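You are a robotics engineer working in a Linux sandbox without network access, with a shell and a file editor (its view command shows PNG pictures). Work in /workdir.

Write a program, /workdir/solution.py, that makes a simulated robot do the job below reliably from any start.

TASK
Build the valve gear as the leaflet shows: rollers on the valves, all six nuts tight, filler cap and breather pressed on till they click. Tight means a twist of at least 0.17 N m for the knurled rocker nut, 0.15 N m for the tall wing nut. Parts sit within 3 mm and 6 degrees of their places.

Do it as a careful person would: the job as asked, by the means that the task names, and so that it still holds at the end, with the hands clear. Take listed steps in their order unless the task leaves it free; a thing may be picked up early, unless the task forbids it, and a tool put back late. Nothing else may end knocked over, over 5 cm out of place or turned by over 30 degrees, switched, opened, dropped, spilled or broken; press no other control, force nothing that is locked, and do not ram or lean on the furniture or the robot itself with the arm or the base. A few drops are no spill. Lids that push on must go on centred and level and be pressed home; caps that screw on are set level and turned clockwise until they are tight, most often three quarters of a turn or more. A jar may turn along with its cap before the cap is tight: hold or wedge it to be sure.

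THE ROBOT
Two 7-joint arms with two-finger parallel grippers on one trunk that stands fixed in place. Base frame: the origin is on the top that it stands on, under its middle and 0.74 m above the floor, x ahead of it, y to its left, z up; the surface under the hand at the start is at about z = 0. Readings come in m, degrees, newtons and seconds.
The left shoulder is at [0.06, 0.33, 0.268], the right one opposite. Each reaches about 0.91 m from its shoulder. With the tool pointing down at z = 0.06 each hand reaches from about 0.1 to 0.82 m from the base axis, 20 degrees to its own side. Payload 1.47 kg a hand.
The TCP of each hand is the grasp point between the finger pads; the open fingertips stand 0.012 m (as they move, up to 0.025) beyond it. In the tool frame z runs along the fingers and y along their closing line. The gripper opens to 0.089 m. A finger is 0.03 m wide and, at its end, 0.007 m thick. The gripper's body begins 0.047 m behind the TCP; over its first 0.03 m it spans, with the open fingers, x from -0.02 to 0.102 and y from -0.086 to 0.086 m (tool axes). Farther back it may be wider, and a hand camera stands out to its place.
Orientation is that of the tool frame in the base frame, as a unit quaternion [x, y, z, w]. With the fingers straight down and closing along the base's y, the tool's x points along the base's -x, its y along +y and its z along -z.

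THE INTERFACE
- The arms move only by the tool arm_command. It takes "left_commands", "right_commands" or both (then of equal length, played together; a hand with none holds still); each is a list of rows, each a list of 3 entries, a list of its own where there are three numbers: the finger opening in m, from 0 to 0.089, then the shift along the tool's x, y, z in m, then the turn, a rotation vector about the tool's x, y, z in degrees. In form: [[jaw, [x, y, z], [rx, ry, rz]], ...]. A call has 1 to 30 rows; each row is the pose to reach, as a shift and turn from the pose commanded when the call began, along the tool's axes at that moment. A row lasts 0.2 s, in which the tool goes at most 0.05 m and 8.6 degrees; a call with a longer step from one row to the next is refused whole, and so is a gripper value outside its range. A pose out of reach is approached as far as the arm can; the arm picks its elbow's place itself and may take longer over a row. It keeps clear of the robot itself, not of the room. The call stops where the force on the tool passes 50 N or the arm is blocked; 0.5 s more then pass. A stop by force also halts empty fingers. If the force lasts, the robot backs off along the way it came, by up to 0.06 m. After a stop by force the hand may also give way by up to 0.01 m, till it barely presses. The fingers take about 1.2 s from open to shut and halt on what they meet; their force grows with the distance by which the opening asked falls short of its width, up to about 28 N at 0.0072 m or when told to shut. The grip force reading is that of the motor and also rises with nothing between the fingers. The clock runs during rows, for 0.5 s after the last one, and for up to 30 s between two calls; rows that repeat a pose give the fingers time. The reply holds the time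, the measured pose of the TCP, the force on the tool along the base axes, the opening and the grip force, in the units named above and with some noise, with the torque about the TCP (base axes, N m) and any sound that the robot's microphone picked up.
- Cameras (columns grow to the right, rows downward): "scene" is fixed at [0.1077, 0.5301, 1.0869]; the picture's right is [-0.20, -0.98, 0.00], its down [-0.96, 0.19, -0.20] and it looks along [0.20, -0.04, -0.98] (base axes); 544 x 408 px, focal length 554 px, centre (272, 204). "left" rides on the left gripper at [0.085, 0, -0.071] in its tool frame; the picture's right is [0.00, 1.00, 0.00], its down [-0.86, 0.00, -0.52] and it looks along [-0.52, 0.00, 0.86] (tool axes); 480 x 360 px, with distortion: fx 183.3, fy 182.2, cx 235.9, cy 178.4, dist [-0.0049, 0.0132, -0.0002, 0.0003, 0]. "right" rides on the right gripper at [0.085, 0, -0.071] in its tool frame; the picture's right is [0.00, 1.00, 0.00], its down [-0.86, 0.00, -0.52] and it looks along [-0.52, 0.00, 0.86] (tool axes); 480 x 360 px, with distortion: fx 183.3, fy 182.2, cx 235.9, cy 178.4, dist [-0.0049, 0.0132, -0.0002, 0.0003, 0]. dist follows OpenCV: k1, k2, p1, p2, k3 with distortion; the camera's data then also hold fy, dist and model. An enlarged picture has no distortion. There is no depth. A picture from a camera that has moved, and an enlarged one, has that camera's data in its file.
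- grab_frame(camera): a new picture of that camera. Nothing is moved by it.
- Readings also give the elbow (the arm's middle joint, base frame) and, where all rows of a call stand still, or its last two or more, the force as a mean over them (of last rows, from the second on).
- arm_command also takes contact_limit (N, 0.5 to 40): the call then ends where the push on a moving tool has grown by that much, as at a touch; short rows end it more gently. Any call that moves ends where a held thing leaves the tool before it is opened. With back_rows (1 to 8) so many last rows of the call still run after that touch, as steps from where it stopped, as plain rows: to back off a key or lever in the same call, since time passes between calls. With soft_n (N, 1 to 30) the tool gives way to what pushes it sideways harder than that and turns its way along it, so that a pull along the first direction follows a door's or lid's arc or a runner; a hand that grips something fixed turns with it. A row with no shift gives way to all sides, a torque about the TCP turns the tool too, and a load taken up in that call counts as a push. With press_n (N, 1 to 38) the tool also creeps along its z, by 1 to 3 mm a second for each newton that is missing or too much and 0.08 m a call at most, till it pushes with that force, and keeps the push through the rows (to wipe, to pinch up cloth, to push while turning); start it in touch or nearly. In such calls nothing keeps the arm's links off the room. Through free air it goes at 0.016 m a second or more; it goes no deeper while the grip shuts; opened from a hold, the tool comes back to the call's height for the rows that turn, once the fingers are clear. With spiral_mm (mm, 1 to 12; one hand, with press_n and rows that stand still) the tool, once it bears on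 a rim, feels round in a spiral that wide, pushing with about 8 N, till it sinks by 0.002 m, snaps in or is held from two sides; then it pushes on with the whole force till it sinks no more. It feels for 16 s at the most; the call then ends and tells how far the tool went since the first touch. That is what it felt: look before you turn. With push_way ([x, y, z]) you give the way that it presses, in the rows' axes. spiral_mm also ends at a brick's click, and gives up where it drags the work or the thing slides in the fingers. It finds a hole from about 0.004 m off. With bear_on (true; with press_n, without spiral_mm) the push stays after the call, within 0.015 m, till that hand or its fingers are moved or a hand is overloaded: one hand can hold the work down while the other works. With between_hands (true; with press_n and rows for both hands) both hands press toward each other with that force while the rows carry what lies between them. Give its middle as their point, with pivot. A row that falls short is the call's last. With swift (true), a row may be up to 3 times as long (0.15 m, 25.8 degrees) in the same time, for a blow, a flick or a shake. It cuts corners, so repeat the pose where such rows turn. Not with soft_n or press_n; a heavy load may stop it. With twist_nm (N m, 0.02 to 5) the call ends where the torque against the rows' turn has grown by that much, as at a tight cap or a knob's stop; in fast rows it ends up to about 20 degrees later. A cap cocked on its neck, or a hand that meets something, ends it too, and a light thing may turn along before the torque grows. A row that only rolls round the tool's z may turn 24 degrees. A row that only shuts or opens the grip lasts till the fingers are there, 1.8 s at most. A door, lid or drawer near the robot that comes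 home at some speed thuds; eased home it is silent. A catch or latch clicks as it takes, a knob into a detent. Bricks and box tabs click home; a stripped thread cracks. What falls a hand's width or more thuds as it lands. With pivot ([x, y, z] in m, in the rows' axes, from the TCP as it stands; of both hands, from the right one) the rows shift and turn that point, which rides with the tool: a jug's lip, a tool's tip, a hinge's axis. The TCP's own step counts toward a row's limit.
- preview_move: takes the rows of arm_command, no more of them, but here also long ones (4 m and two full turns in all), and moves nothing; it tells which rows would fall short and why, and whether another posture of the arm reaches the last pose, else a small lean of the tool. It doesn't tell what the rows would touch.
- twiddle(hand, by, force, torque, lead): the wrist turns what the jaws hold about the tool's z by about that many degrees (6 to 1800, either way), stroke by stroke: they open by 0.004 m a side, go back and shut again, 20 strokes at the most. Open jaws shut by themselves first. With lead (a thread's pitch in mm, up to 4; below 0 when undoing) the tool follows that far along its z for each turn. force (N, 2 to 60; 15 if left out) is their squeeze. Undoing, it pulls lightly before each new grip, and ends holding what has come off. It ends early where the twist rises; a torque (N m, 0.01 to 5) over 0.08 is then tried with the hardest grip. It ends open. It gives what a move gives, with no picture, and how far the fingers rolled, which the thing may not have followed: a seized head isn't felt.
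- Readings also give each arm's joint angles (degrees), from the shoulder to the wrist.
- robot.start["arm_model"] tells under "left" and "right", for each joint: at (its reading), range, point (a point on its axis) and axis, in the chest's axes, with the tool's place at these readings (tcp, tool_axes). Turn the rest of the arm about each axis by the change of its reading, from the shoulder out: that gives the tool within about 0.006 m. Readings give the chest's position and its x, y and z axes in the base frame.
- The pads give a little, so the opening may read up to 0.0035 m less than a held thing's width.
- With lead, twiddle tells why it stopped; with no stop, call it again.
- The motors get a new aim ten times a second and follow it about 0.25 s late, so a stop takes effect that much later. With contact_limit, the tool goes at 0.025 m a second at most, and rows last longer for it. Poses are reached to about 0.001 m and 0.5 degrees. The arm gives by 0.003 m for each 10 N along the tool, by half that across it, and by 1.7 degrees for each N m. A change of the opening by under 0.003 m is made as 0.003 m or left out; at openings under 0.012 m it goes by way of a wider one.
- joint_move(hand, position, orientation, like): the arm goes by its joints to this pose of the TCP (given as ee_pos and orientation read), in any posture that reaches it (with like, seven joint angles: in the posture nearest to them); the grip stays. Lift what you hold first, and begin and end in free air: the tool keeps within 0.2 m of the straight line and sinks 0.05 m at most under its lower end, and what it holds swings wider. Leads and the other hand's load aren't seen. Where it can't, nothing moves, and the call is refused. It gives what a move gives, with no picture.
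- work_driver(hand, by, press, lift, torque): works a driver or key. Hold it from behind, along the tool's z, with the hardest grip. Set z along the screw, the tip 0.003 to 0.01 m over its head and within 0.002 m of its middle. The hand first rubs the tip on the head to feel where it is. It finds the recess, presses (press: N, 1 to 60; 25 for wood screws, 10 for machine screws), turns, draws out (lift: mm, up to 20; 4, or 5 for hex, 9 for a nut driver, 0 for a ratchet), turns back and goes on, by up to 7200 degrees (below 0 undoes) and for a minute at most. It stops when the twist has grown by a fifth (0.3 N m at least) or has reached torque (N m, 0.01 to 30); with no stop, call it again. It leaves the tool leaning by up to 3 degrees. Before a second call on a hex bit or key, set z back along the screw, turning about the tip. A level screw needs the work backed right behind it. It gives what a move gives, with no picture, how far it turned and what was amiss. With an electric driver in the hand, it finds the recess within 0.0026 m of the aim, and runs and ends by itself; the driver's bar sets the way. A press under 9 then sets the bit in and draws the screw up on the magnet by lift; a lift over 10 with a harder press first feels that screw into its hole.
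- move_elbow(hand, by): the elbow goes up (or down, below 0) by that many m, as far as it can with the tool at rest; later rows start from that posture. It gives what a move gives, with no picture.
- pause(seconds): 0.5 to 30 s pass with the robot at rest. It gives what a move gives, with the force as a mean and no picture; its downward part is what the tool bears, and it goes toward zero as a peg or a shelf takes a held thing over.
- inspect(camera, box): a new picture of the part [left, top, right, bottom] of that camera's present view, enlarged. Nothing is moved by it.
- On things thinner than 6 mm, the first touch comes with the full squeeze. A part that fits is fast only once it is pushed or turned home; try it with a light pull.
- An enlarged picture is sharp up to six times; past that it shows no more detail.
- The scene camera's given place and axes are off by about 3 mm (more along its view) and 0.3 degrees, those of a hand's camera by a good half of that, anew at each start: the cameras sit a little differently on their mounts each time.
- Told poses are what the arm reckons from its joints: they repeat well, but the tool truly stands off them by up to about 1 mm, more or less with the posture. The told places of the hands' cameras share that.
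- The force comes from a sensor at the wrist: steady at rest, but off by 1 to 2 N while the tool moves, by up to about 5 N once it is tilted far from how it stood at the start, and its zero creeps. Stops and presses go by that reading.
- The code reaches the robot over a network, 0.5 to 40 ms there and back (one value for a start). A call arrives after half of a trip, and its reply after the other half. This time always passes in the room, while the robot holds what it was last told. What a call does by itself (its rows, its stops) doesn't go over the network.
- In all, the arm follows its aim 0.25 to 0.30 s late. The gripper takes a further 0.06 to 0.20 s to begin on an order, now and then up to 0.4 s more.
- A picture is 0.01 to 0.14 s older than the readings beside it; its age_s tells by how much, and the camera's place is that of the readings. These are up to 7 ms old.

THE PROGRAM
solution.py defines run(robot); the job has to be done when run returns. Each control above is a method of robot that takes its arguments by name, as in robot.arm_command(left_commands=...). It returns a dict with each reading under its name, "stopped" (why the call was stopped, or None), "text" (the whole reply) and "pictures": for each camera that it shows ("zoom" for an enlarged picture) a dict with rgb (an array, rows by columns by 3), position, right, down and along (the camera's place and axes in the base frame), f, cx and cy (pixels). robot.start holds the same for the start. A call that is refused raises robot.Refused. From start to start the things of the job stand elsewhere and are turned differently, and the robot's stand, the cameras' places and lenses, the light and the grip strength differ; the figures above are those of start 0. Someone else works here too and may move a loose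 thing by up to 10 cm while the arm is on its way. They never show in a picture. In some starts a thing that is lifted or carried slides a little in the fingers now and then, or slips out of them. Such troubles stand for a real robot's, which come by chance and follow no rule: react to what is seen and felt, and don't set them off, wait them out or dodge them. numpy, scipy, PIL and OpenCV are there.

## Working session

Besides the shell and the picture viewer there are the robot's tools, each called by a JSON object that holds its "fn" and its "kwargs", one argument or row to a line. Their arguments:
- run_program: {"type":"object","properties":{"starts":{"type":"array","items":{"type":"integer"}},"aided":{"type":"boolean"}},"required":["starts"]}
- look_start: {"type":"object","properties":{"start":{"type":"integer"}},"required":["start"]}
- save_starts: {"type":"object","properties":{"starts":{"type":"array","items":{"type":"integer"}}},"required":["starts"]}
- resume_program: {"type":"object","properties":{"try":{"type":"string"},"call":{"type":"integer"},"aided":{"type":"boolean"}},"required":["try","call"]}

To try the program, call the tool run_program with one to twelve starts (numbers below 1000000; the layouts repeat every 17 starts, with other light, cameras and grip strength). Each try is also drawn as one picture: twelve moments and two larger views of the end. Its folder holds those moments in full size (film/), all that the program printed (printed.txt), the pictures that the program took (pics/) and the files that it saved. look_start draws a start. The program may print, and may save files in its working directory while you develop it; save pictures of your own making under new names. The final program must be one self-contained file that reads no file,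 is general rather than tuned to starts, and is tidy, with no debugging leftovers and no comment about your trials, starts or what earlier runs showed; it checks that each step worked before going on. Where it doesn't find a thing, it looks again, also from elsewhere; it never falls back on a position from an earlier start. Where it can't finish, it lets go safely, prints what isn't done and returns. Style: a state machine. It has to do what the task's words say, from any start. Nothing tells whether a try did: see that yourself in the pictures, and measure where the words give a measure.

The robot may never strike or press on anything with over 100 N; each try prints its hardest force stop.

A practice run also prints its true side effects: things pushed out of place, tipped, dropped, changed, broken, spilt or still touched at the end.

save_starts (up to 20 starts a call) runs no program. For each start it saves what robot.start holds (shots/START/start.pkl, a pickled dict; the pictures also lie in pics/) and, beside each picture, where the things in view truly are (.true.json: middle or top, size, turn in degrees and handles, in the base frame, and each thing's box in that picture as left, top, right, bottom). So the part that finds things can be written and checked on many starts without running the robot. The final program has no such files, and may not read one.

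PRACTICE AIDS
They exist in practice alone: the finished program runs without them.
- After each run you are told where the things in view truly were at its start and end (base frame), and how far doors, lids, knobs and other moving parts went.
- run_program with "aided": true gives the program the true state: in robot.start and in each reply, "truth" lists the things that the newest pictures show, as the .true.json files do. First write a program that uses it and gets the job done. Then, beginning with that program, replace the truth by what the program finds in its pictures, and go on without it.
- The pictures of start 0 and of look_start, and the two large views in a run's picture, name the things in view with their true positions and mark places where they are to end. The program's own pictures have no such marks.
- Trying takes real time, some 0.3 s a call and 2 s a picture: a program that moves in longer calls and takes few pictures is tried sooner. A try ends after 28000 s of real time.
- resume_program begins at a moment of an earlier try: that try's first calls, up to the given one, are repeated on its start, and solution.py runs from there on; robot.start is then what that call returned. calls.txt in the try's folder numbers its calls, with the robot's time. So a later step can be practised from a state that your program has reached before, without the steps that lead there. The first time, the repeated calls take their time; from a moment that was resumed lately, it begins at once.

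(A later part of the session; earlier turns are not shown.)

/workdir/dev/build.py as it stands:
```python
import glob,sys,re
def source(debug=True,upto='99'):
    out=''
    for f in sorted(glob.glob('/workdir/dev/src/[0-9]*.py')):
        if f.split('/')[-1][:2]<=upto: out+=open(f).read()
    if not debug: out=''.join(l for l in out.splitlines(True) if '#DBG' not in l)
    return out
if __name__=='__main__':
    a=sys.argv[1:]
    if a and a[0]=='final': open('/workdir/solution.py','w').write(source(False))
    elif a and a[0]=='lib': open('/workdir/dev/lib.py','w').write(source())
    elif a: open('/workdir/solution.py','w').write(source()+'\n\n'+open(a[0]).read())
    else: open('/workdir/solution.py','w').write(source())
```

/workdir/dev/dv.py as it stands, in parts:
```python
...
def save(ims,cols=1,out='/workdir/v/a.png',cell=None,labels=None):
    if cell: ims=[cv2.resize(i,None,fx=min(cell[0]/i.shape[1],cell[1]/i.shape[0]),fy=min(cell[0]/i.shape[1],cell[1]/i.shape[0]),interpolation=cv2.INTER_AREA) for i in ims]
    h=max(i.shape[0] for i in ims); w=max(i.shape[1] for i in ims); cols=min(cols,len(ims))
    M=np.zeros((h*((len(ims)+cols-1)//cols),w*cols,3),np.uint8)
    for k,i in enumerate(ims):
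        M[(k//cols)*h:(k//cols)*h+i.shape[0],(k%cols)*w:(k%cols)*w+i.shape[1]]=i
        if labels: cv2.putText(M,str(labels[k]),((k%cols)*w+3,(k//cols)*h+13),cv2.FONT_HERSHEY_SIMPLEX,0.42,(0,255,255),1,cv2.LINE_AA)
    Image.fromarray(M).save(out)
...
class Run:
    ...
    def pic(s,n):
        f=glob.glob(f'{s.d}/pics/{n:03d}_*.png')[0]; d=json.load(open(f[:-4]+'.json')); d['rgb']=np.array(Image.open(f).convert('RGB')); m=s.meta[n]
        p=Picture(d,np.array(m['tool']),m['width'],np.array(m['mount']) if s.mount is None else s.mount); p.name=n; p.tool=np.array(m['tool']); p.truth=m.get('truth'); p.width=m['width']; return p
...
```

```bash
cd /workdir; cat dev/src/45_bench.py; sed -n 195,410p runs/031_start106/log.txt | cut -c1-210
```

```text
# ---------------------------------------------------------------- what is known to be on the bench

@dataclass(eq=False)
class Part:
    kind: Kind
    T: np.ndarray
    clarity: float = 1.5  # how plainly it last showed
    measured: bool = False
    is_fast: bool = False  # screwed tight or clicked on
    fitted: bool = False
    setbacks: int = 0
    moves: int = 0  # how often it was laid down on the way to its seat

    @property
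    def shape(self):
        return self.kind.shape

    @property
    def centre(self):
        return carry(self.T, self.shape.centre)

    @property
    def is_sure(self):
        return self.clarity > 1

    @property
    def stands(self):
        """Whether it is a long part that stands on end, as in its hole or on its peg."""
        return bool(self.kind.homes) and tilt_of(self.T) < 25


class Bench:
    """The station's pose, the parts found so far and the robot's own fixed pieces."""

    def __init__(self, feet):
        self.feet, self.station, self.parts = feet, None, []
        self.leaflet = None  # its pose in the station's frame
        self.mirages = []  # places at which a close look showed nothing
        self.failed_tools = []  # tool poses at which taking a part or laying it down has failed
        base = [drum(0, 0, 126, (0, 12), "steel"), drum(0, 0, 96, (12, 300), "steel"),
                block((-108, -40), (-30, 30), (0, 45), "steel")]
        mast = [drum(0, 0, 90, (0, 55), "steel"), block((-60, 78), (-27, 27), (55, 105), "black"),
                drum(0, 0, 45, (105, 600), "black")]
        self.robot = Shape(mast + [moved(pose(foot), solid) for foot in feet for solid in base], step=6)

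    def bodies(self, *but):
        """The shapes and poses of all things but some parts or fixed shapes."""
        fixed = [(self.robot, pose())]
        if self.station is not None:
            fixed += [(shape, self.station) for shape in (HEAD, HOLDER, TRAY, RACK, NEIGHBOURS) if shape not in but]
            fixed += [(LEAFLET, self.station @ self.leaflet)]
        return fixed + [(part.shape, part.T) for part in self.parts if part not in but]

    def solids(self, *but):
        return sum((shape.solids.at(T) for shape, T in self.bodies(*but)), Solids.of([]))

    def loose(self, kind=None):
        return [part for part in self.parts if not part.fitted and kind in (None, part.kind)]

    def neighbours(self, part, within):
        """The loose parts that come so near to a part, the nearest first."""
        solids = part.shape.solids.at(part.T)
        gaps = {other: solids.distance(carry(other.T, other.shape.cloud[::5])).min() for other in self.loose()}
        return sorted((other for other in gaps if other is not part and gaps[other] < within), key=gaps.get)

    def unsure(self):
        return [part for part in self.parts if not part.is_sure]

    def surplus(self, kind):
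        return sum(part.kind is kind and part.is_sure for part in self.parts) - len(kind.seats)

    def missing(self):
        return [kind for kind in LEAFLET_ORDER if self.surplus(kind) < 0]

    def is_known(self, guess):
        return any(span(guess.centre, part.centre) < 0.01 for part in self.parts if part.is_sure)

    def note(self, part):
        """Takes a part into the list, in place of less plain guesses at the same thing; tells whether it did."""
        rivals = [other for other in self.loose() if span(other.centre[:2], part.centre[:2]) < (
            0.012 if other.is_sure and part.is_sure else 0.025)]
        if (part.clarity < 0.6 or any(other.is_sure or other.clarity > part.clarity for other in rivals)
                or part.clarity < 1.4 and any(span(place[:2], part.centre[:2]) < 0.02 for place in self.mirages)):
            return False
        self.parts = [other for other in self.parts if other not in rivals] + [part]
        return True

    def forget(self, part):
        self.parts.remove(part)
        self.mirages.append(part.centre)

    def within(self, points, margin=0.0):
        """Which points lie over this station's share of the bench, grown by a margin."""
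        xy = carry(inverse(self.station), points)[..., :2]
        return ((xy + margin > BENCH_TOP[0]) & (xy - margin < BENCH_TOP[1])).all(-1)

    def covers(self, points):
        """Which points lie where a part can be: over the bench, but not behind the leaflet or in the robot."""
        behind, along, _ = carry(inverse(self.station @ self.leaflet), points).T
        return (self.within(points, 0.015) & ((behind < -0.002) | (np.abs(along) > 0.222))
                & (self.robot.solids.distance(points) > 0.004))

    def floor(self, point):
        """The height of the bench, or of the plate on it, under a point."""
        plates = Solids.of([HEAD.list[0], HEAD.list[2], HOLDER.list[0], *TRAY.list[:5], *RACK.list[:3]]).at(self.station)
        under = (np.abs(plates.local(point[None]))[:, 0, :2] < plates.half[:, :2]).all(1)
        return max((plates.frames[:, 2, 3] + plates.half[:, 2])[under], default=0.0)

    def levelled(self, shape, T):
        """The pose nearest to T in which the shape lies squarely on the floor under it."""
        up = max(np.vstack([T[:3, :3].T, -T[:3, :3].T]), key=lambda axis: axis[2])
        T = centred(shape, swung(up, Z) @ pose(axes=T[:3, :3]), carry(T, shape.centre))
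        return shift(z=self.floor(carry(T, shape.centre)) - carry(T, shape.cloud)[:, 2].min()) @ T

    def resting(self, shape, turned, picture, pixel):
        """The pose of a shape, turned so, whose centre a pixel shows if it lies on the floor."""
        height = shape.height(turned)
        floor = self.floor(picture.on_level(pixel, height + 0.01))
        return centred(shape, turned, picture.on_level(pixel, height + floor * (floor < 0.03)))

    def can_lie(self, part):
        """Whether a part in this pose would be on a stand or on the bench, and neither hang in the air nor be sunk."""
        stands = self.station @ np.array(part.kind.homes + part.kind.seats)
        if part.stands and (np.abs(part.T - stands)[:, :3, 3] < (0.005, 0.005, 0.03)).all(1).any():
            return True
        cloud = carry(part.T, part.shape.cloud)
        depth = -min((STATION.solids + RACK.solids).at(self.station).distance(cloud).min(), cloud[:, 2].min())
        fall = -Relief(self.solids(part)).rise(part.T[None], columns(part.shape.cloud), 2)[0]
        return depth < 6 * MM and fall < 5 * MM and self.covers(part.centre[None])[0]

    def obstacles(self, *but):
        return Obstacles([carry(T, shape.cloud) for shape, T in self.bodies(*but)])


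class Obstacles:
    """Points on the surfaces of things, to measure gaps against."""

    def __init__(self, clouds):
        self.clouds = [(cloud, cloud.min(0), cloud.max(0)) for cloud in clouds]

    def gap(self, solids, most=0.02):
        """The gap between the solids and the nearest thing, the bench top included, up to most."""
        extent = (np.abs(solids.frames[:, :3, :3]) * solids.half[:, None]).sum(2)
        low, high = solids.frames[:, :3, 3] - extent, solids.frames[:, :3, 3] + extent
        gap = min(most, low[:, 2].min())
        for cloud, cloud_low, cloud_high in self.clouds:
            close = ((low - most < cloud_high) & (high + most > cloud_low)).all(1)
            if close.any():
                inside = ((cloud > low[close].min(0) - most) & (cloud < high[close].max(0) + most)).all(1)
                if inside.any():
                    gap = min(gap, solids[close].distances(cloud[inside]).min())
        return gap


class Relief:
    """The bench as seen from above: the height of the highest thing on each square millimetre."""
    CORNER = np.array([-0.4, -0.7, 0])

    def __init__(self, solids):
        self.heights, self.grown = np.zeros((1800, 1300), np.float32), {}
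        for hull in sorted(solids.hulls(), key=lambda hull: hull[:, 2].max()):
            pixels = np.round((hull - self.CORNER)[:, :2] / MM).astype(np.int32)
            cv2.fillConvexPoly(self.heights, cv2.convexHull(pixels), float(hull[:, 2].max()))

    def usual_height(self, points):
        return float(np.median(sample(self.heights, (points - self.CORNER)[None, :, :2] / MM)))

    def rise(self, tools, points, leeway):
        """How far each tool pose has to rise for its points to be above all things, grown by leeway (mm)."""
        if leeway not in self.grown:
            disc = cv2.getStructuringElement(cv2.MORPH_ELLIPSE, (2 * abs(leeway) + 1,) * 2)
            self.grown[leeway] = (cv2.dilate if leeway > 0 else cv2.erode)(self.heights, disc)
        rows, rises = (pose(-self.CORNER) @ tools).astype(np.float32), [np.zeros(0)]
        for i in range(0, len(rows), 200):
            x, y, z = (rows[i:i + 200, k] @ points for k in range(3))
            rises.append((cv2.remap(self.grown[leeway], x / MM, y / MM, cv2.INTER_NEAREST) - z).max(1))
        return np.concatenate(rises)
538 cpu145 CHOOSE 17 pushrod
538 cpu145 SEARCH 17 pushrod
view failed no clear way leads there
560 cpu150 IDENTIFY 17 pushrod
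known: cover [414, 253, 47] 1.19; asket [393, 577, 8] 1.64; ocker [112, 696, 8] 1.65; ocker [190, 761, 8] 1.50; d nut [50, 592, 12] 1.53; ocker [68, 501, 8] 1.47; d nut [327, 725, 13] 1.16; ocker [410, 417, 10]
560 cpu150 SEARCH 17 pushrod
  swing (51.1,671.8,248.2) yaw -172.0 tilt 24.1v [-66. -26. -35. 136.  10.  71.  86.] -> (274.4,189.3,259.9) yaw -171.1 tilt 11.0v [  40.  -39.    1.  145.   -8.   81. -129.] 1
  swing (119.0,152.5,255.7) yaw 144.4 tilt 11.9v [  63.  -51.    1.  151.    6.   91. -153.] -> (26.0,488.8,263.8) yaw -170.8 tilt 6.5v [-109.  -64.   -1.  155.    5.   93.   80.] 1
  swing (512.3,751.3,261.9) yaw 98.9 tilt 6.7v [-63.  41.  35.  57. -18.  93.  64.] -> (373.1,27.2,169.0) yaw 58.0 tilt 47.9v [ 57.   8.   8. 119. -45.  80. 140.] 1
  swing (373.9,27.4,168.5) yaw 57.7 tilt 47.9v [ 56.  11.  10. 121. -46.  77. 143.] -> (-52.9,643.8,247.5) yaw 105.7 tilt 19.2v [-88. -35. -29. 145.   3.  62. -10.] 1
  on head 382 pushrod
609 cpu156 IDENTIFY 17 pushrod
known: cover [414, 253, 47] 1.19; asket [393, 577, 8] 1.64; ocker [112, 696, 8] 1.65; ocker [190, 761, 8] 1.50; d nut [50, 592, 12] 1.53; ocker [68, 501, 8] 1.47; d nut [327, 725, 13] 1.16; ocker [410, 417, 10]
  swing (293.2,136.5,176.6) yaw 104.7 tilt 6.9v [-30. -58.  55. 150.  51.  81.  98.] -> (319.3,70.1,139.3) yaw 101.3 tilt 29.0v [ 46.   6.   2. 114.  -5.  89. 153.] 1
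  examined pushrod [384, 389] <(275.7,161.6,-7.2) yaw 6.8 tilt 0.0 m18 e0.11 t1.00> from (276.8,161.4,4.6) yaw 0.2 tilt 0.0
   recognised [384, 389] 50 pushrod <(232.7,146.7,22.4) yaw 90.2 tilt 90.0v m197 e0.55 t0.98> shrod:197 ather:100 d nut:69 ocker:1
618 cpu164 IDENTIFY 17 pushrod
known: cover [414, 253, 47] 1.19; asket [393, 577, 8] 1.64; ocker [112, 696, 8] 1.65; ocker [190, 761, 8] 1.50; d nut [50, 592, 12] 1.53; ocker [68, 501, 8] 1.47; d nut [327, 725, 13] 1.16; ocker [410, 417, 10]
  examined pushrod [391, 393] <(275.9,201.0,4.6) yaw -1.0 tilt 0.0 m17 e0.07 t1.00> from (276.7,201.4,4.6) yaw 0.2 tilt 0.0
   recognised [391, 393] 50 pushrod <(226.1,198.6,21.2) yaw 130.7 tilt 88.9 m106 e0.13 t1.00> shrod:106 ather:91 d nut:62
629 cpu169 IDENTIFY 17 pushrod
known: cover [414, 253, 47] 1.19; asket [393, 577, 8] 1.64; ocker [112, 696, 8] 1.65; ocker [190, 761, 8] 1.50; d nut [50, 592, 12] 1.53; ocker [68, 501, 8] 1.47; d nut [327, 725, 13] 1.16; ocker [410, 417, 10]
  examined pushrod [395, 397] <(275.7,240.9,4.6) yaw 5.9 tilt 0.0 m18 e0.07 t1.00> from (276.5,241.4,4.6) yaw 0.2 tilt 0.0
   recognised [395, 397] 50 pushrod <(297.7,215.6,23.9) yaw -179.5 tilt 89.8v m166 e0.37 t1.00> ather:101 d nut:75 shrod:166
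637 cpu174 IDENTIFY 17 pushrod
known: cover [414, 253, 47] 1.19; asket [393, 577, 8] 1.64; ocker [112, 696, 8] 1.65; ocker [190, 761, 8] 1.50; d nut [50, 592, 12] 1.53; ocker [68, 501, 8] 1.47; d nut [327, 725, 13] 1.16; ocker [410, 417, 10]
  examined pushrod [399, 401] <(276.0,280.5,3.6) yaw -3.7 tilt 0.1 m21 e0.11 t1.00> from (276.4,281.4,4.6) yaw 0.2 tilt 0.0
   recognised [399, 401] 50 pushrod <(232.3,294.5,22.5) yaw 90.2 tilt 89.9v m199 e0.54 t0.99> shrod:199 d nut:70 ather:95
644 cpu178 IDENTIFY 17 pushrod
known: cover [414, 253, 47] 1.19; asket [393, 577, 8] 1.64; ocker [112, 696, 8] 1.65; ocker [190, 761, 8] 1.50; d nut [50, 592, 12] 1.53; ocker [68, 501, 8] 1.47; d nut [327, 725, 13] 1.16; ocker [410, 417, 10]
  examined pushrod [404, 406] <(264.3,502.3,3.4) yaw -2.6 tilt 0.0 m16 e0.15 t1.00> from (264.6,502.4,14.5) yaw 0.2 tilt 0.0
   recognised [404, 406] 50 pushrod guide <(255.5,484.7,49.8) yaw 105.1 tilt 0.0 m133 e0.05 t0.98> guide:133 ocker:1 shrod:50
653 cpu183 IDENTIFY 17 pushrod
known: cover [414, 253, 47] 1.19; asket [393, 577, 8] 1.64; ocker [112, 696, 8] 1.65; ocker [190, 761, 8] 1.50; d nut [50, 592, 12] 1.53; ocker [68, 501, 8] 1.47; d nut [327, 725, 13] 1.16; ocker [410, 417, 10]
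TROUBLE IDENTIFY no pushrod is in sight
653 cpu183 RECOVER 17 pushrod
660 cpu183 CHOOSE 17 pushrod
660 cpu183 SEARCH 17 pushrod
   recognised [412] 27 knurled nut <(403.3,446.6,11.0) yaw 103.7 tilt 89.9 m20 e0.55 t0.74> d nut:20
   recognised [415] 27 knurled nut <(183.9,561.0,14.4) yaw 0.9 tilt 82.9 m-21 e0.36 t0.04> d nut:-21
   recognised [416] 27 knurled nut <(353.5,423.5,13.7) yaw -132.0 tilt 73.9v m-29 e0.25 t0.19> d nut:-29
   recognised [421] 40 pushrod <(319.2,442.8,4.4) yaw -17.6 tilt 87.2 m142 e0.85 t0.87> shrod:142 guide:51 ocker:18 d nut:28 ather:20 r cap:-49
678 cpu190 IDENTIFY 17 pushrod
known: cover [414, 253, 47] 1.19; asket [393, 577, 8] 1.64; ocker [112, 696, 8] 1.65; ocker [190, 761, 8] 1.50; d nut [50, 592, 12] 1.53; ocker [68, 501, 8] 1.47; d nut [327, 725, 13] 1.16; ocker [410, 417, 10]
678 cpu190 CHOOSE 17 pushrod
678 cpu190 MEASURE 17 pushrod
  examined pushrod [423, 425] <(296.6,378.7,3.5) yaw 161.4 tilt 89.9 m243 e0.77 t0.94> from (319.2,442.8,4.4) yaw -107.6 tilt 87.2
  third view 428 <(296.6,378.8,3.5) yaw 71.0 tilt 89.8 m373 e0.80 t0.90>
688 cpu191 PLAN 17 pushrod
688 cpu192 MEASURE 17 knurled nut
  examined pushrod [430, 432] <(318.8,444.2,3.8) yaw -18.6 tilt 89.5v m259 e0.80 t0.95> from (296.6,378.8,3.9) yaw 71.4 tilt 89.8
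  third view 434 <(296.7,378.6,3.3) yaw 75.3 tilt 89.7 m379 e0.80 t0.94>
696 cpu194 PLAN 17 knurled nut
  plan move (309.0,442.4,33.3) yaw 1.6 tilt 2.9v G (3.2,-0.9,33.2) yaw -15.0 tilt 11.2v w 0.022 open 0.034 4.4
696 cpu194 PICK 17 knurled nut
  pre-grasp 437 <(300.5,441.2,1.3) yaw 15.8 tilt 10.9 m65 e0.75 t0.53> [0.8 0.6 0. ]
  gripped 0.0227 [ 0.1 -0.8 -0.3] [ 0.1  0.1 -0.1]
  true 
  hold 444 <(300.8,441.4,56.4) yaw 15.8 tilt 10.8 m86 e0.66 t0.87> [ 0.5 -0.1 -0. ] [-0.  0. -0.] <(301.0,441.7,55.6) yaw 15.1 tilt 6.4 m100 e0.75 t0.89> [ 0.6 -0.4  0.8] [1.8 4.1 1. ]
712 cpu194 LAY_DOWN 17 knurled nut
  swing (309.8,443.0,88.3) yaw 0.9 tilt 2.8v [ 39. -62. -72. 161. -61.  68.  20.] -> (36.1,662.5,74.0) yaw 164.9 tilt 11.1v [-90. -27.   3. 149. -12.  57.  83.] 1
  laid (39.0,660.6,0.6) yaw -180.0 tilt 0.1 [ 0.3 -0.4 -0.5]
729 cpu195 CHOOSE 17 knurled nut
729 cpu195 MEASURE 17 pushrod
729 cpu195 PLAN 17 pushrod
  plan move (320.6,441.8,31.2) yaw 56.4 tilt 33.5v G (-27.0,0.0,67.9) yaw 0.0 tilt 56.2v w 0.0078 open 0.021 15.8
729 cpu195 PICK 17 pushrod
  pre-grasp 457 <(297.4,380.5,3.7) yaw 71.2 tilt 89.7 m85 e0.77 t0.83> [ 0.7  1.9 -0.1]
  gripped 0.0 [1.1 0.1 1.4] [-0.1  0.2  1. ]
TROUBLE PICK the fingers did not close on the pushrod
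742 cpu196 RECOVER 17 pushrod
743 cpu196 CHOOSE 17 pushrod
743 cpu196 MEASURE 17 pushrod
  examined pushrod [464, 466] <(317.5,439.6,3.1) yaw -17.2 tilt 89.9v m241 e0.83 t0.85> from (297.4,380.5,3.7) yaw 71.2 tilt 89.7
  third view 468 <(297.6,373.2,4.3) yaw -107.8 tilt 89.5v m355 e0.76 t0.86>
754 cpu197 PLAN 17 pushrod
  plan move (314.4,405.1,23.0) yaw -2.0 tilt 11.3v G (-18.9,7.0,34.5) yaw 78.7 tilt 90.0v w 0.069 open 0.08600000000000001 14.5
754 cpu198 PICK 17 pushrod
  pre-grasp 471 <(318.6,440.1,3.8) yaw -107.3 tilt 89.5 m130 e0.79 t0.86> [ 0.9  0.9 -0.1]
  gripped 0.0 [ 0.3 -0.6 -0.2] [4.  1.6 8.3]
TROUBLE PICK the fingers did not close on the pushrod
767 cpu198 RECOVER 17 pushrod
770 cpu198 CHOOSE 17 pushrod
770 cpu198 SEARCH 17 pushrod
   recognised [486] 27 knurled nut <(250.6,626.6,24.2) yaw -179.1 tilt 49.8v m50 e0.38 t1.00> d nut:50
view failed no clear way leads there
  swing (-21.3,775.1,235.1) yaw 41.4 tilt 29.1v [-68.  28. -45.  86.  17. 103. -70.] -> (-94.7,240.1,227.1) yaw 0.6 tilt 28.1v [128. -54.  35. 153.   4.  90. 145.] 1
  swing (-94.9,239.9,227.2) yaw 0.5 tilt 27.8v [129. -53.  34. 153.   3.  90. 145.] -> (454.0,437.2,264.3) yaw 0.4 tilt 6.0v [-15.  -8.   0. 119.  -2.  75. -13.] 1
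   recognised [498] 27 knurled nut <(269.6,340.4,9.2) yaw -1.5 tilt 70.9 m1 e0.48 t0.02> d nut:1
804 cpu205 IDENTIFY 17 pushrod
known: cover [414, 253, 47] 1.19; asket [393, 577, 8] 1.64; ocker [112, 696, 8] 1.65; ocker [190, 761, 8] 1.50; d nut [50, 592, 12] 1.53; ocker [68, 501, 8] 1.47; d nut [327, 725, 13] 1.16; ocker [410, 417, 10]
  swing (376.4,447.5,125.7) yaw 0.6 tilt 5.9v [-14. -12.  -5. 147.  -4.  51. -16.] -> (322.1,467.5,90.2) yaw 5.0 tilt 27.7v [-61. -44.  15. 161.  43.  62. -69.] 1
  examined knurled nut [503, 507] <(410.1,429.5,20.0) yaw 159.2 tilt 80.0v m-49 e0.35 t0.00> from (403.3,446.6,11.0) yaw 13.7 tilt 89.9
   recognised [503, 507] 50 rocker <(392.6,426.8,23.9) yaw -22.3 tilt 12.7v m131 e0.38 t0.74> ocker:131
812 cpu213 IDENTIFY 17 pushrod
known: cover [414, 253, 47] 1.19; asket [393, 577, 8] 1.64; ocker [112, 696, 8] 1.65; ocker [190, 761, 8] 1.50; d nut [50, 592, 12] 1.53; ocker [68, 501, 8] 1.47; d nut [327, 725, 13] 1.16; ocker [410, 417, 10]
  examined knurled nut [509, 511] <(262.3,626.5,10.1) yaw -12.4 tilt 18.3 m68 e0.16 t1.00> from (250.6,626.6,24.2) yaw -87.8 tilt 49.8v
   recognised [509, 511] 50 pushrod guide <(278.0,640.8,19.6) yaw 83.5 tilt 85.1 m181 e0.49 t0.90> shrod:116 ather:133 d nut:66 guide:181 ocker:27
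824 cpu222 IDENTIFY 17 pushrod
known: cover [414, 253, 47] 1.19; asket [393, 577, 8] 1.64; ocker [112, 696, 8] 1.65; ocker [190, 761, 8] 1.50; d nut [50, 592, 12] 1.53; ocker [68, 501, 8] 1.47; d nut [327, 725, 13] 1.16; ocker [410, 417, 10]
824 cpu222 SEARCH 17 pushrod
   recognised [514] 37 pushrod <(297.4,345.1,5.1) yaw 165.0 tilt 89.5 m120 e0.75 t0.93> shrod:120 guide:43 ocker:23 d nut:-18 ather:-53 r cap:-43
   recognised [515] 27 knurled nut <(178.4,513.4,14.7) yaw 72.5 tilt 71.6 m-22 e0.03 t0.00> d nut:-22
837 cpu226 IDENTIFY 17 pushrod
known: cover [414, 253, 47] 1.19; asket [393, 577, 8] 1.64; ocker [112, 696, 8] 1.65; ocker [190, 761, 8] 1.50; d nut [50, 592, 12] 1.53; ocker [68, 501, 8] 1.47; d nut [327, 725, 13] 1.16; ocker [410, 417, 10]
837 cpu226 CHOOSE 17 pushrod
837 cpu226 MEASURE 17 pushrod
  examined pushrod [517, 519] <(314.5,410.9,3.7) yaw -15.0 tilt 90.0v m247 e0.81 t0.90> from (297.4,345.1,5.1) yaw 75.1 tilt 89.5
  third view 521 <(314.5,411.0,3.7) yaw 74.8 tilt 89.5v m363 e0.81 t0.90>
849 cpu227 PLAN 17 pushrod
849 cpu228 MEASURE 17 pushrod guide
  examined gasket [524, 526] <(392.1,574.9,8.1) yaw 169.3 tilt 5.6 m3241 e0.79 t0.99> from (393.0,577.3,5.8) yaw 169.7 tilt 3.2
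  third view 528 <(392.1,575.1,8.1) yaw 169.3 tilt 5.4 m4759 e0.78 t0.99>
  examined rocker [530, 532] <(412.5,417.3,2.3) yaw -20.2 tilt 11.0 m520 e0.70 t0.96> from (411.8,416.4,0.4) yaw -20.2 tilt 10.4
  third view 534 <(412.5,417.0,1.9) yaw -20.2 tilt 10.8 m763 e0.68 t0.95>
  examined pushrod [536, 538] <(314.6,410.8,2.5) yaw -15.0 tilt 89.8v m230 e0.78 t0.94> from (296.6,344.4,3.9) yaw 75.0 tilt 89.5
  swing (320.4,471.5,109.6) yaw -75.9 tilt 26.7v [ -35.   -4.   -3.  142.   14.   66. -125.] -> (300.5,436.2,131.6) yaw -122.8 tilt 15.6v [ -10.  -51.  -24.  162.   -5.   61. -147.] 1
  third view 542 <(296.9,343.8,3.8) yaw -103.3 tilt 89.7v m342 e0.77 t0.93>
882 cpu237 PLAN 17 pushrod guide
  plan move (358.2,440.9,27.0) yaw -115.5 tilt 0.0v G (0.0,-0.0,27.0) yaw 90.0 tilt 0.0v w 0.016 open 0.024 4.0
882 cpu238 PICK 17 pushrod guide
  pre-grasp 545 <(358.7,440.8,-0.3) yaw 154.6 tilt 0.0 m236 e0.95 t0.95> [ 0.5 -0.  -0.3]
  gripped 0.016 [ 0.2 -0.5  0. ] [-0.3  0.9  0.3]
  true 
  hold 552 <(358.5,440.7,54.0) yaw 155.0 tilt 0.1 m127 e0.88 t0.57> [-0.1 -0.5  0.1] [-0.  -0.  -0.4] <(358.7,441.1,53.5) yaw 155.0 tilt 0.4 m128 e0.88 t0.57> [-0.5 -0.5  0.5] [-0.2 -0.4 -0.4]
894 cpu238 LAY_DOWN 17 pushrod guide
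  laid (350.7,393.0,-0.3) yaw 150.1 tilt 0.2 [ 0.1 -0.4  0. ]
905 cpu239 CHOOSE 17 pushrod guide
905 cpu239 MEASURE 17 pushrod
  examined pushrod guide [561, 563] <(350.5,393.1,-0.5) yaw 149.9 tilt 0.1 m520 e0.93 t0.92> from (350.7,393.0,0.0) yaw 150.1 tilt 0.0
909 cpu241 PLAN 17 pushrod
909 cpu241 MEASURE 17 pushrod guide
  examined cover [565, 567] <(411.5,252.8,0.3) yaw 0.2 tilt 0.3 m3139 e0.74 t0.92> from (410.5,254.1,4.7) yaw 0.3 tilt 4.4
  examined pushrod [569, 571] <(297.0,344.6,2.6) yaw 165.1 tilt 89.7v m240 e0.79 t0.95> from (314.7,410.4,3.9) yaw -105.0 tilt 89.7
  third view 573 <(315.0,411.5,3.6) yaw -102.7 tilt 89.6 m364 e0.78 t0.89>
928 cpu248 PLAN 17 pushrod guide
  plan move (350.5,393.1,27.0) yaw -120.1 tilt 0.1v G (0.0,0.0,27.0) yaw 90.0 tilt 0.0v w 0.016 open 0.028 3.7
928 cpu248 PICK 17 pushrod guide
  pre-grasp 576 <(350.5,392.9,-0.1) yaw 149.9 tilt 0.1 m231 e0.94 t0.94> [ 0.  -0.2 -0.1]
  gripped 0.016 [ 0.  -0.4  0.1] [ 0.1 -0.1 -0.2]
  true 
  hold 583 <(351.1,392.9,55.5) yaw 150.0 tilt 0.3 m130 e0.87 t0.59> [-0.1 -0.3  0.1] [-0.  -0.1 -0.1] <(351.4,393.3,55.0) yaw 150.0 tilt 0.1 m132 e0.88 t0.60> [-0.6 -0.3  0.5] [-0.2 -0.4 -0.1]
940 cpu249 LAY_DOWN 17 pushrod guide
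  laid (350.3,392.6,-0.2) yaw 150.0 tilt 0.3 [-0.1 -0.6  0.5]
951 cpu249 CHOOSE 17 pushrod guide
951 cpu249 MEASURE 17 pushrod
  examined pushrod guide [592, 594] <(350.7,392.9,-0.2) yaw 150.0 tilt 0.1 m517 e0.93 t0.92> from (350.3,392.6,0.0) yaw 150.0 tilt 0.0
955 cpu251 PLAN 17 pushrod
955 cpu252 MEASURE 17 pushrod guide
  examined pushrod [596, 598] <(297.0,344.3,4.9) yaw 164.9 tilt 90.0v m253 e0.77 t0.90> from (315.0,411.5,3.9) yaw -104.9 tilt 89.6
  third view 600 <(314.9,410.8,4.7) yaw -128.4 tilt 89.9 m373 e0.77 t0.90>
966 cpu254 PLAN 17 pushrod guide
  plan move (350.6,393.0,27.0) yaw -120.0 tilt 0.1v G (0.0,0.0,27.0) yaw 90.0 tilt 0.0v w 0.016 open 0.028 3.7
966 cpu254 PICK 17 pushrod guide
  pre-grasp 603 <(350.2,392.8,-0.2) yaw 150.0 tilt 0.1 m234 e0.95 t0.94> [-0.5 -0.2 -0.2]
  gripped 0.016 [ 0.2 -0.5 -0.1] [ 0.1  0.2 -0.1]
  true 
  hold 610 <(350.7,392.1,55.1) yaw 150.1 tilt 0.0 m130 e0.87 t0.60> [-0.  -0.5  0. ] [-0.1 -0.1 -0.1] <(350.9,392.5,54.7) yaw 150.1 tilt 0.5 m133 e0.88 t0.60> [-0.5 -0.5  0.4] [-0.4 -0.5 -0.1]
979 cpu254 LAY_DOWN 17 pushrod guide
  laid (350.1,393.0,-0.3) yaw 150.1 tilt 0.0 [ 0.1 -0.5  0.6]
990 cpu255 CHOOSE 17 pushrod guide
990 cpu255 MEASURE 17 pushrod
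  examined pushrod guide [618, 620] <(350.3,393.0,-0.9) yaw 150.0 tilt 0.1 m518 e0.93 t0.92> from (350.1,393.0,0.0) yaw 150.1 tilt 0.0
993 cpu257 PLAN 17 pushrod
  plan move (309.0,377.5,24.1) yaw 0.0 tilt 11.3v G (-19.3,3.0,34.5) yaw 78.8 tilt 90.0 w 0.069 open 0.08600000000000001 15.1
993 cpu258 PICK 17 pushrod
  pre-grasp 624 <(315.6,411.8,4.6) yaw -104.6 tilt 89.9 m126 e0.79 t0.85> [ 0.6  1.  -0.1]
  gripped 0.0131 [ 1.4  3.4 13.8] [7.2 0.6 8.4]
TROUBLE PICK the fingers did not close on the pushrod
1007 cpu258 RECOVER 17 pushrod
1012 cpu258 CHOOSE 17 pushrod
1012 cpu258 SEARCH 17 pushrod
   recognised [633] 19 knurled nut <(310.7,350.8,11.6) yaw -89.9 tilt 87.7v m-22 e0.37 t0.02> d nut:-22
   recognised [634] 27 knurled nut <(216.2,179.6,44.7) yaw -128.8 tilt 54.0v m12 e0.37 t0.37> d nut:12
  swing (240.9,190.1,226.7) yaw -5.4 tilt 27.9v [ 37. -63.  23. 165.  -7.  70.  49.] -> (-79.4,648.9,168.4) yaw -7.8 tilt 48.0v [-128.    5.   -7.  122.   31.   92. -151.] 1
   recognised [644] 19 knurled nut <(303.6,355.4,20.5) yaw -104.7 tilt 74.6v m8 e0.55 t0.22> d nut:8
   recognised [645] 18 knurled nut <(292.1,313.8,9.7) yaw 83.6 tilt 73.8 m-21 e0.39 t0.00> d nut:-21
  swing (219.7,360.5,243.3) yaw -129.8 tilt 21.4v [ -42.  -53.   29.  150.   10.   98. -159.] -> (132.4,166.8,229.4) yaw -170.2 tilt 27.2v [  24.  -42.   21.  149.   20.   99. -138.] 1
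1051 cpu264 IDENTIFY 17 pushrod
known: ocker [112, 696, 8] 1.65; ocker [190, 761, 8] 1.50; d nut [50, 592, 12] 1.53; ocker [68, 501, 8] 1.47; d nut [327, 725, 13] 1.16; d nut [125, 400, 6] 1.54; guide [437, 421, 4] 1.77; r cap [229, 229, 29] 
1051 cpu264 SEARCH 17 pushrod
   recognised [660] 19 knurled nut <(300.5,363.3,16.6) yaw -94.2 tilt 76.7 m22 e0.59 t0.33> d nut:22
   recognised [663] 20 breather <(278.3,339.8,25.2) yaw 70.4 tilt 77.0v m17 e0.41 t0.42> ather:17
   recognised [664] 16 knurled nut <(300.9,371.0,13.2) yaw -95.9 tilt 65.8 m40 e0.58 t0.61> d nut:40
  swing (352.0,274.5,261.4) yaw 18.7 tilt 8.8v [-29. -40.  26. 142.  25.  79.   4.] -> (48.2,186.7,263.0) yaw -71.7 tilt 7.6v [131. -69. -17. 154. -16. 102.  51.] 1
  swing (48.9,186.5,263.7) yaw -71.7 tilt 7.8v [125. -68. -14. 154. -14. 101.  47.] -> (460.9,738.6,252.7) yaw -73.9 tilt 16.4v [ -48.   10.   -1.  104.   15.   55. -130.] 1
   recognised [677] 21 breather <(280.5,341.8,25.4) yaw 84.0 tilt 77.3v m7 e0.39 t0.39> ather:7
   recognised [682] 27 knurled nut <(181.6,553.3,24.3) yaw 4.4 tilt 31.9v m-32 e0.31 t0.03> d nut:-32
  on head 684 pushrod <(197.9,481.1,59.7) yaw 0.0 tilt 89.4v m104 e0.48 t1.00> <(197.8,521.3,63.9) yaw 0.5 tilt 87.7v m100 e0.47 t1.00>
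1091 cpu274 IDENTIFY 17 pushrod
known: ocker [112, 696, 8] 1.65; ocker [190, 761, 8] 1.50; d nut [50, 592, 12] 1.53; ocker [68, 501, 8] 1.47; d nut [327, 725, 13] 1.16; d nut [125, 400, 6] 1.54; guide [437, 421, 4] 1.77; r cap [229, 229, 29] 
  examined pushrod [686, 688] <(196.1,403.3,52.2) yaw -179.9 tilt 89.8 m189 e0.44 t1.00> from (197.9,412.1,59.0) yaw 90.0 tilt 89.4
   recognised [686, 688] 50 pushrod guide <(191.1,443.9,10.9) yaw 173.4 tilt 89.6 m172 e0.73 t0.83> shrod:107 guide:172 ocker:119 ather:119
  third view 690 <(191.3,444.2,12.3) yaw -178.5 tilt 89.3 m233 e0.55 t0.73>
1106 cpu281 IDENTIFY 17 pushrod
known: ocker [112, 696, 8] 1.65; ocker [190, 761, 8] 1.50; d nut [50, 592, 12] 1.53; ocker [68, 501, 8] 1.47; d nut [327, 725, 13] 1.16; d nut [125, 400, 6] 1.54; guide [437, 421, 4] 1.77; r cap [229, 229, 29] 
  examined pushrod [692, 695] <(195.9,518.1,51.7) yaw -0.3 tilt 89.3 m181 e0.43 t1.00> from (198.3,452.4,61.2) yaw 90.4 tilt 87.7
   recognised [692, 695] 50 breather <(221.0,473.4,33.5) yaw -89.6 tilt 89.6 m68 e0.46 t0.82> ocker:43 guide:51 ather:68
1110 cpu286 IDENTIFY 17 pushrod
known: ocker [112, 696, 8] 1.65; ocker [190, 761, 8] 1.50; d nut [50, 592, 12] 1.53; ocker [68, 501, 8] 1.47; d nut [327, 725, 13] 1.16; d nut [125, 400, 6] 1.54; guide [437, 421, 4] 1.77; r cap [229, 229, 29] 
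  examined pushrod [697, 699] <(276.2,165.1,-7.8) yaw -6.6 tilt 0.0 m17 e0.10 t1.00> from (276.8,161.4,4.6) yaw 0.2 tilt 0.0
   recognised [697, 699] 50 pushrod <(301.9,146.5,21.1) yaw -89.7 tilt 90.0 m212 e0.76 t0.97> ather:84 shrod:212 d nut:69
  third view 701 <(301.9,146.5,21.0) yaw 13.4 tilt 90.0v m299 e0.69 t0.96>
1127 cpu290 IDENTIFY 17 pushrod
known: ocker [112, 696, 8] 1.65; ocker [190, 761, 8] 1.50; d nut [50, 592, 12] 1.53; ocker [68, 501, 8] 1.47; d nut [327, 725, 13] 1.16; d nut [125, 400, 6] 1.54; guide [437, 421, 4] 1.77; r cap [229, 229, 29] 
1127 cpu290 CHOOSE 17 pushrod
1127 cpu290 MEASURE 17 pushrod
1127 cpu290 PLAN 17 pushrod
TROUBLE PLAN no grasp reaches the pushrod
1127 cpu291 FINISH 17 pushrod
```

```bash
cd /workdir; cat > /tmp/v.py <<'EOF'
from dv import *
r=Run('031_start106')
ims=[r.pic(n).rgb for n in (421,423,425,457,464,466,517,519,624)]
save(ims,3,cell=(480,360),labels=[str(n) for n in (421,423,425,457,464,466,517,519,624)])
EOF
./py /tmp/v.py; cat dev/dv.py | head -80; cat runs/031_start106/printed.txt | tail -20 | cut -c1-600
```

```text
import sys,json,glob,pickle,time
sys.path.insert(0,'/workdir/dev')
import build
exec(compile(build.source(),'/workdir/dev/lib.py','exec'))
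open('/workdir/dev/lib.py','w').write(build.source())
from PIL import Image
np.set_printoptions(precision=4,suppress=True,linewidth=170)
def rundir(run): return glob.glob(f'/workdir/runs/{run:03d}_*')[0]
def raw(run,n):
    f=glob.glob(f'{rundir(run)}/pics/{n:03d}_*.png')[0]
    d=json.load(open(f[:-4]+'.json')); d['rgb']=np.array(Image.open(f).convert('RGB')); return d
def load(run,n,mount=None): return Picture(raw(run,n),mount)
def overlay(p,items,k=2,gain=1,crop=None,others=None):
    im=p.rgb if gain==1 else (255*(p.rgb/255.)**(1/gain)).astype(np.uint8)
    im=cv2.resize(im,None,fx=k,fy=k,interpolation=cv2.INTER_CUBIC); allp=[]
    for j,(s,T) in enumerate(items):
        _,px,n=p.outline(s,T,others); allp.append(px)
        for u in (px+0.5)*k-0.5: cv2.circle(im,tuple(np.round(u*16).astype(int).tolist()),14,[(0,255,255),(255,0,255),(0,255,0)][j%3],-1,cv2.LINE_AA,4)
    if crop is not None and len(np.vstack(allp)):
        a=np.vstack(allp); lo=np.maximum(0,(a.min(0)-crop)*k).astype(int); hi=((a.max(0)+crop)*k).astype(int); im=im[lo[1]:hi[1],lo[0]:hi[0]]
    return im
def save(ims,cols=1,out='/workdir/v/a.png',cell=None,labels=None):
    if cell: ims=[cv2.resize(i,None,fx=min(cell[0]/i.shape[1],cell[1]/i.shape[0]),fy=min(cell[0]/i.shape[1],cell[1]/i.shape[0]),interpolation=cv2.INTER_AREA) for i in ims]
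    h=max(i.shape[0] for i in ims); w=max(i.shape[1] for i in ims); cols=min(cols,len(ims))
    M=np.zeros((h*((len(ims)+cols-1)//cols),w*cols,3),np.uint8)
    for k,i in enumerate(ims):
        M[(k//cols)*h:(k//cols)*h+i.shape[0],(k%cols)*w:(k%cols)*w+i.shape[1]]=i
        if labels: cv2.putText(M,str(labels[k]),((k%cols)*w+3,(k//cols)*h+13),cv2.FONT_HERSHEY_SIMPLEX,0.42,(0,255,255),1,cv2.LINE_AA)
    Image.fromarray(M).save(out)
def say(*a): print(*a)
TR=pickle.load(open('/workdir/dev/truth.pkl','rb'))
class Run:
    def __init__(s,name):
        s.d=f'/workdir/runs/{name}'; s.start=int(name.split('start')[-1]); s.meta={}
        for l in open(s.d+'/pictures.txt'): m=eval(l); s.meta[m['n']]=m
        s.log=open(s.d+'/log.txt').read().split('\n'); s.mount=None; s.H=shift(*TR[s.start%17]['H'],0)
        if os.path.exists(s.d+'/cal.pkl'): s.H,s.mount=pickle.load(open(s.d+'/cal.pkl','rb'))
    def pic(s,n):
        f=glob.glob(f'{s.d}/pics/{n:03d}_*.png')[0]; d=json.load(open(f[:-4]+'.json')); d['rgb']=np.array(Image.open(f).convert('RGB')); m=s.meta[n]
        p=Picture(d,np.array(m['tool']),m['width'],np.array(m['mount']) if s.mount is None else s.mount); p.name=n; p.tool=np.array(m['tool']); p.truth=m.get('truth'); p.width=m['width']; return p
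    def heads(s): return [s.pic(int(l.split()[1])) for l in s.log if l.startswith('head ')]
    def survey(s): return [s.pic(int(l.split()[1])) for l in s.log if l[:1].isdigit()]
    def closes(s,name=''):
        for l in s.log:
            if l.startswith('close') and name in l:
                c=np.array(eval('['+l.split('[')[1])); ns=eval('['+l.split('[')[2]); nm=l[6:l.index('[')-1]
                th=[x for x in s.things() if x['name']==nm and span(x['centre'],c)<0.003]
                yield nm,c,(th[0] if th else None),[s.pic(n) for n in ns]
    def things(s): return pickle.load(open(s.d+'/things.pkl','rb'))
    def bench(s):
        b=Bench([np.array([0.06,0.33,0]),np.array([0.06,-0.33,0])]); b.station=s.H; b.leaflet=shift(0.24); return b
import os
D13=[f'013_start{s}' for s in (18,19,20,21,22,23,24,25,26,28,30,33)]
DropJob=Job
def job_at(name,pick):
    from resume import states
    d=pick(states(name)); job,_=restore(d)
    for a in (job.arm,job.idle_arm):
        if not hasattr(a.chain,'wall'): a.chain.wall=job.bench.station@WALL
    return job,d
Not done: pushrod (1), pushrod guide (2), rocker (4), knurled nut (4), gasket (1), cover (1), wing nut (2), breather (1), filler cap (1)
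```

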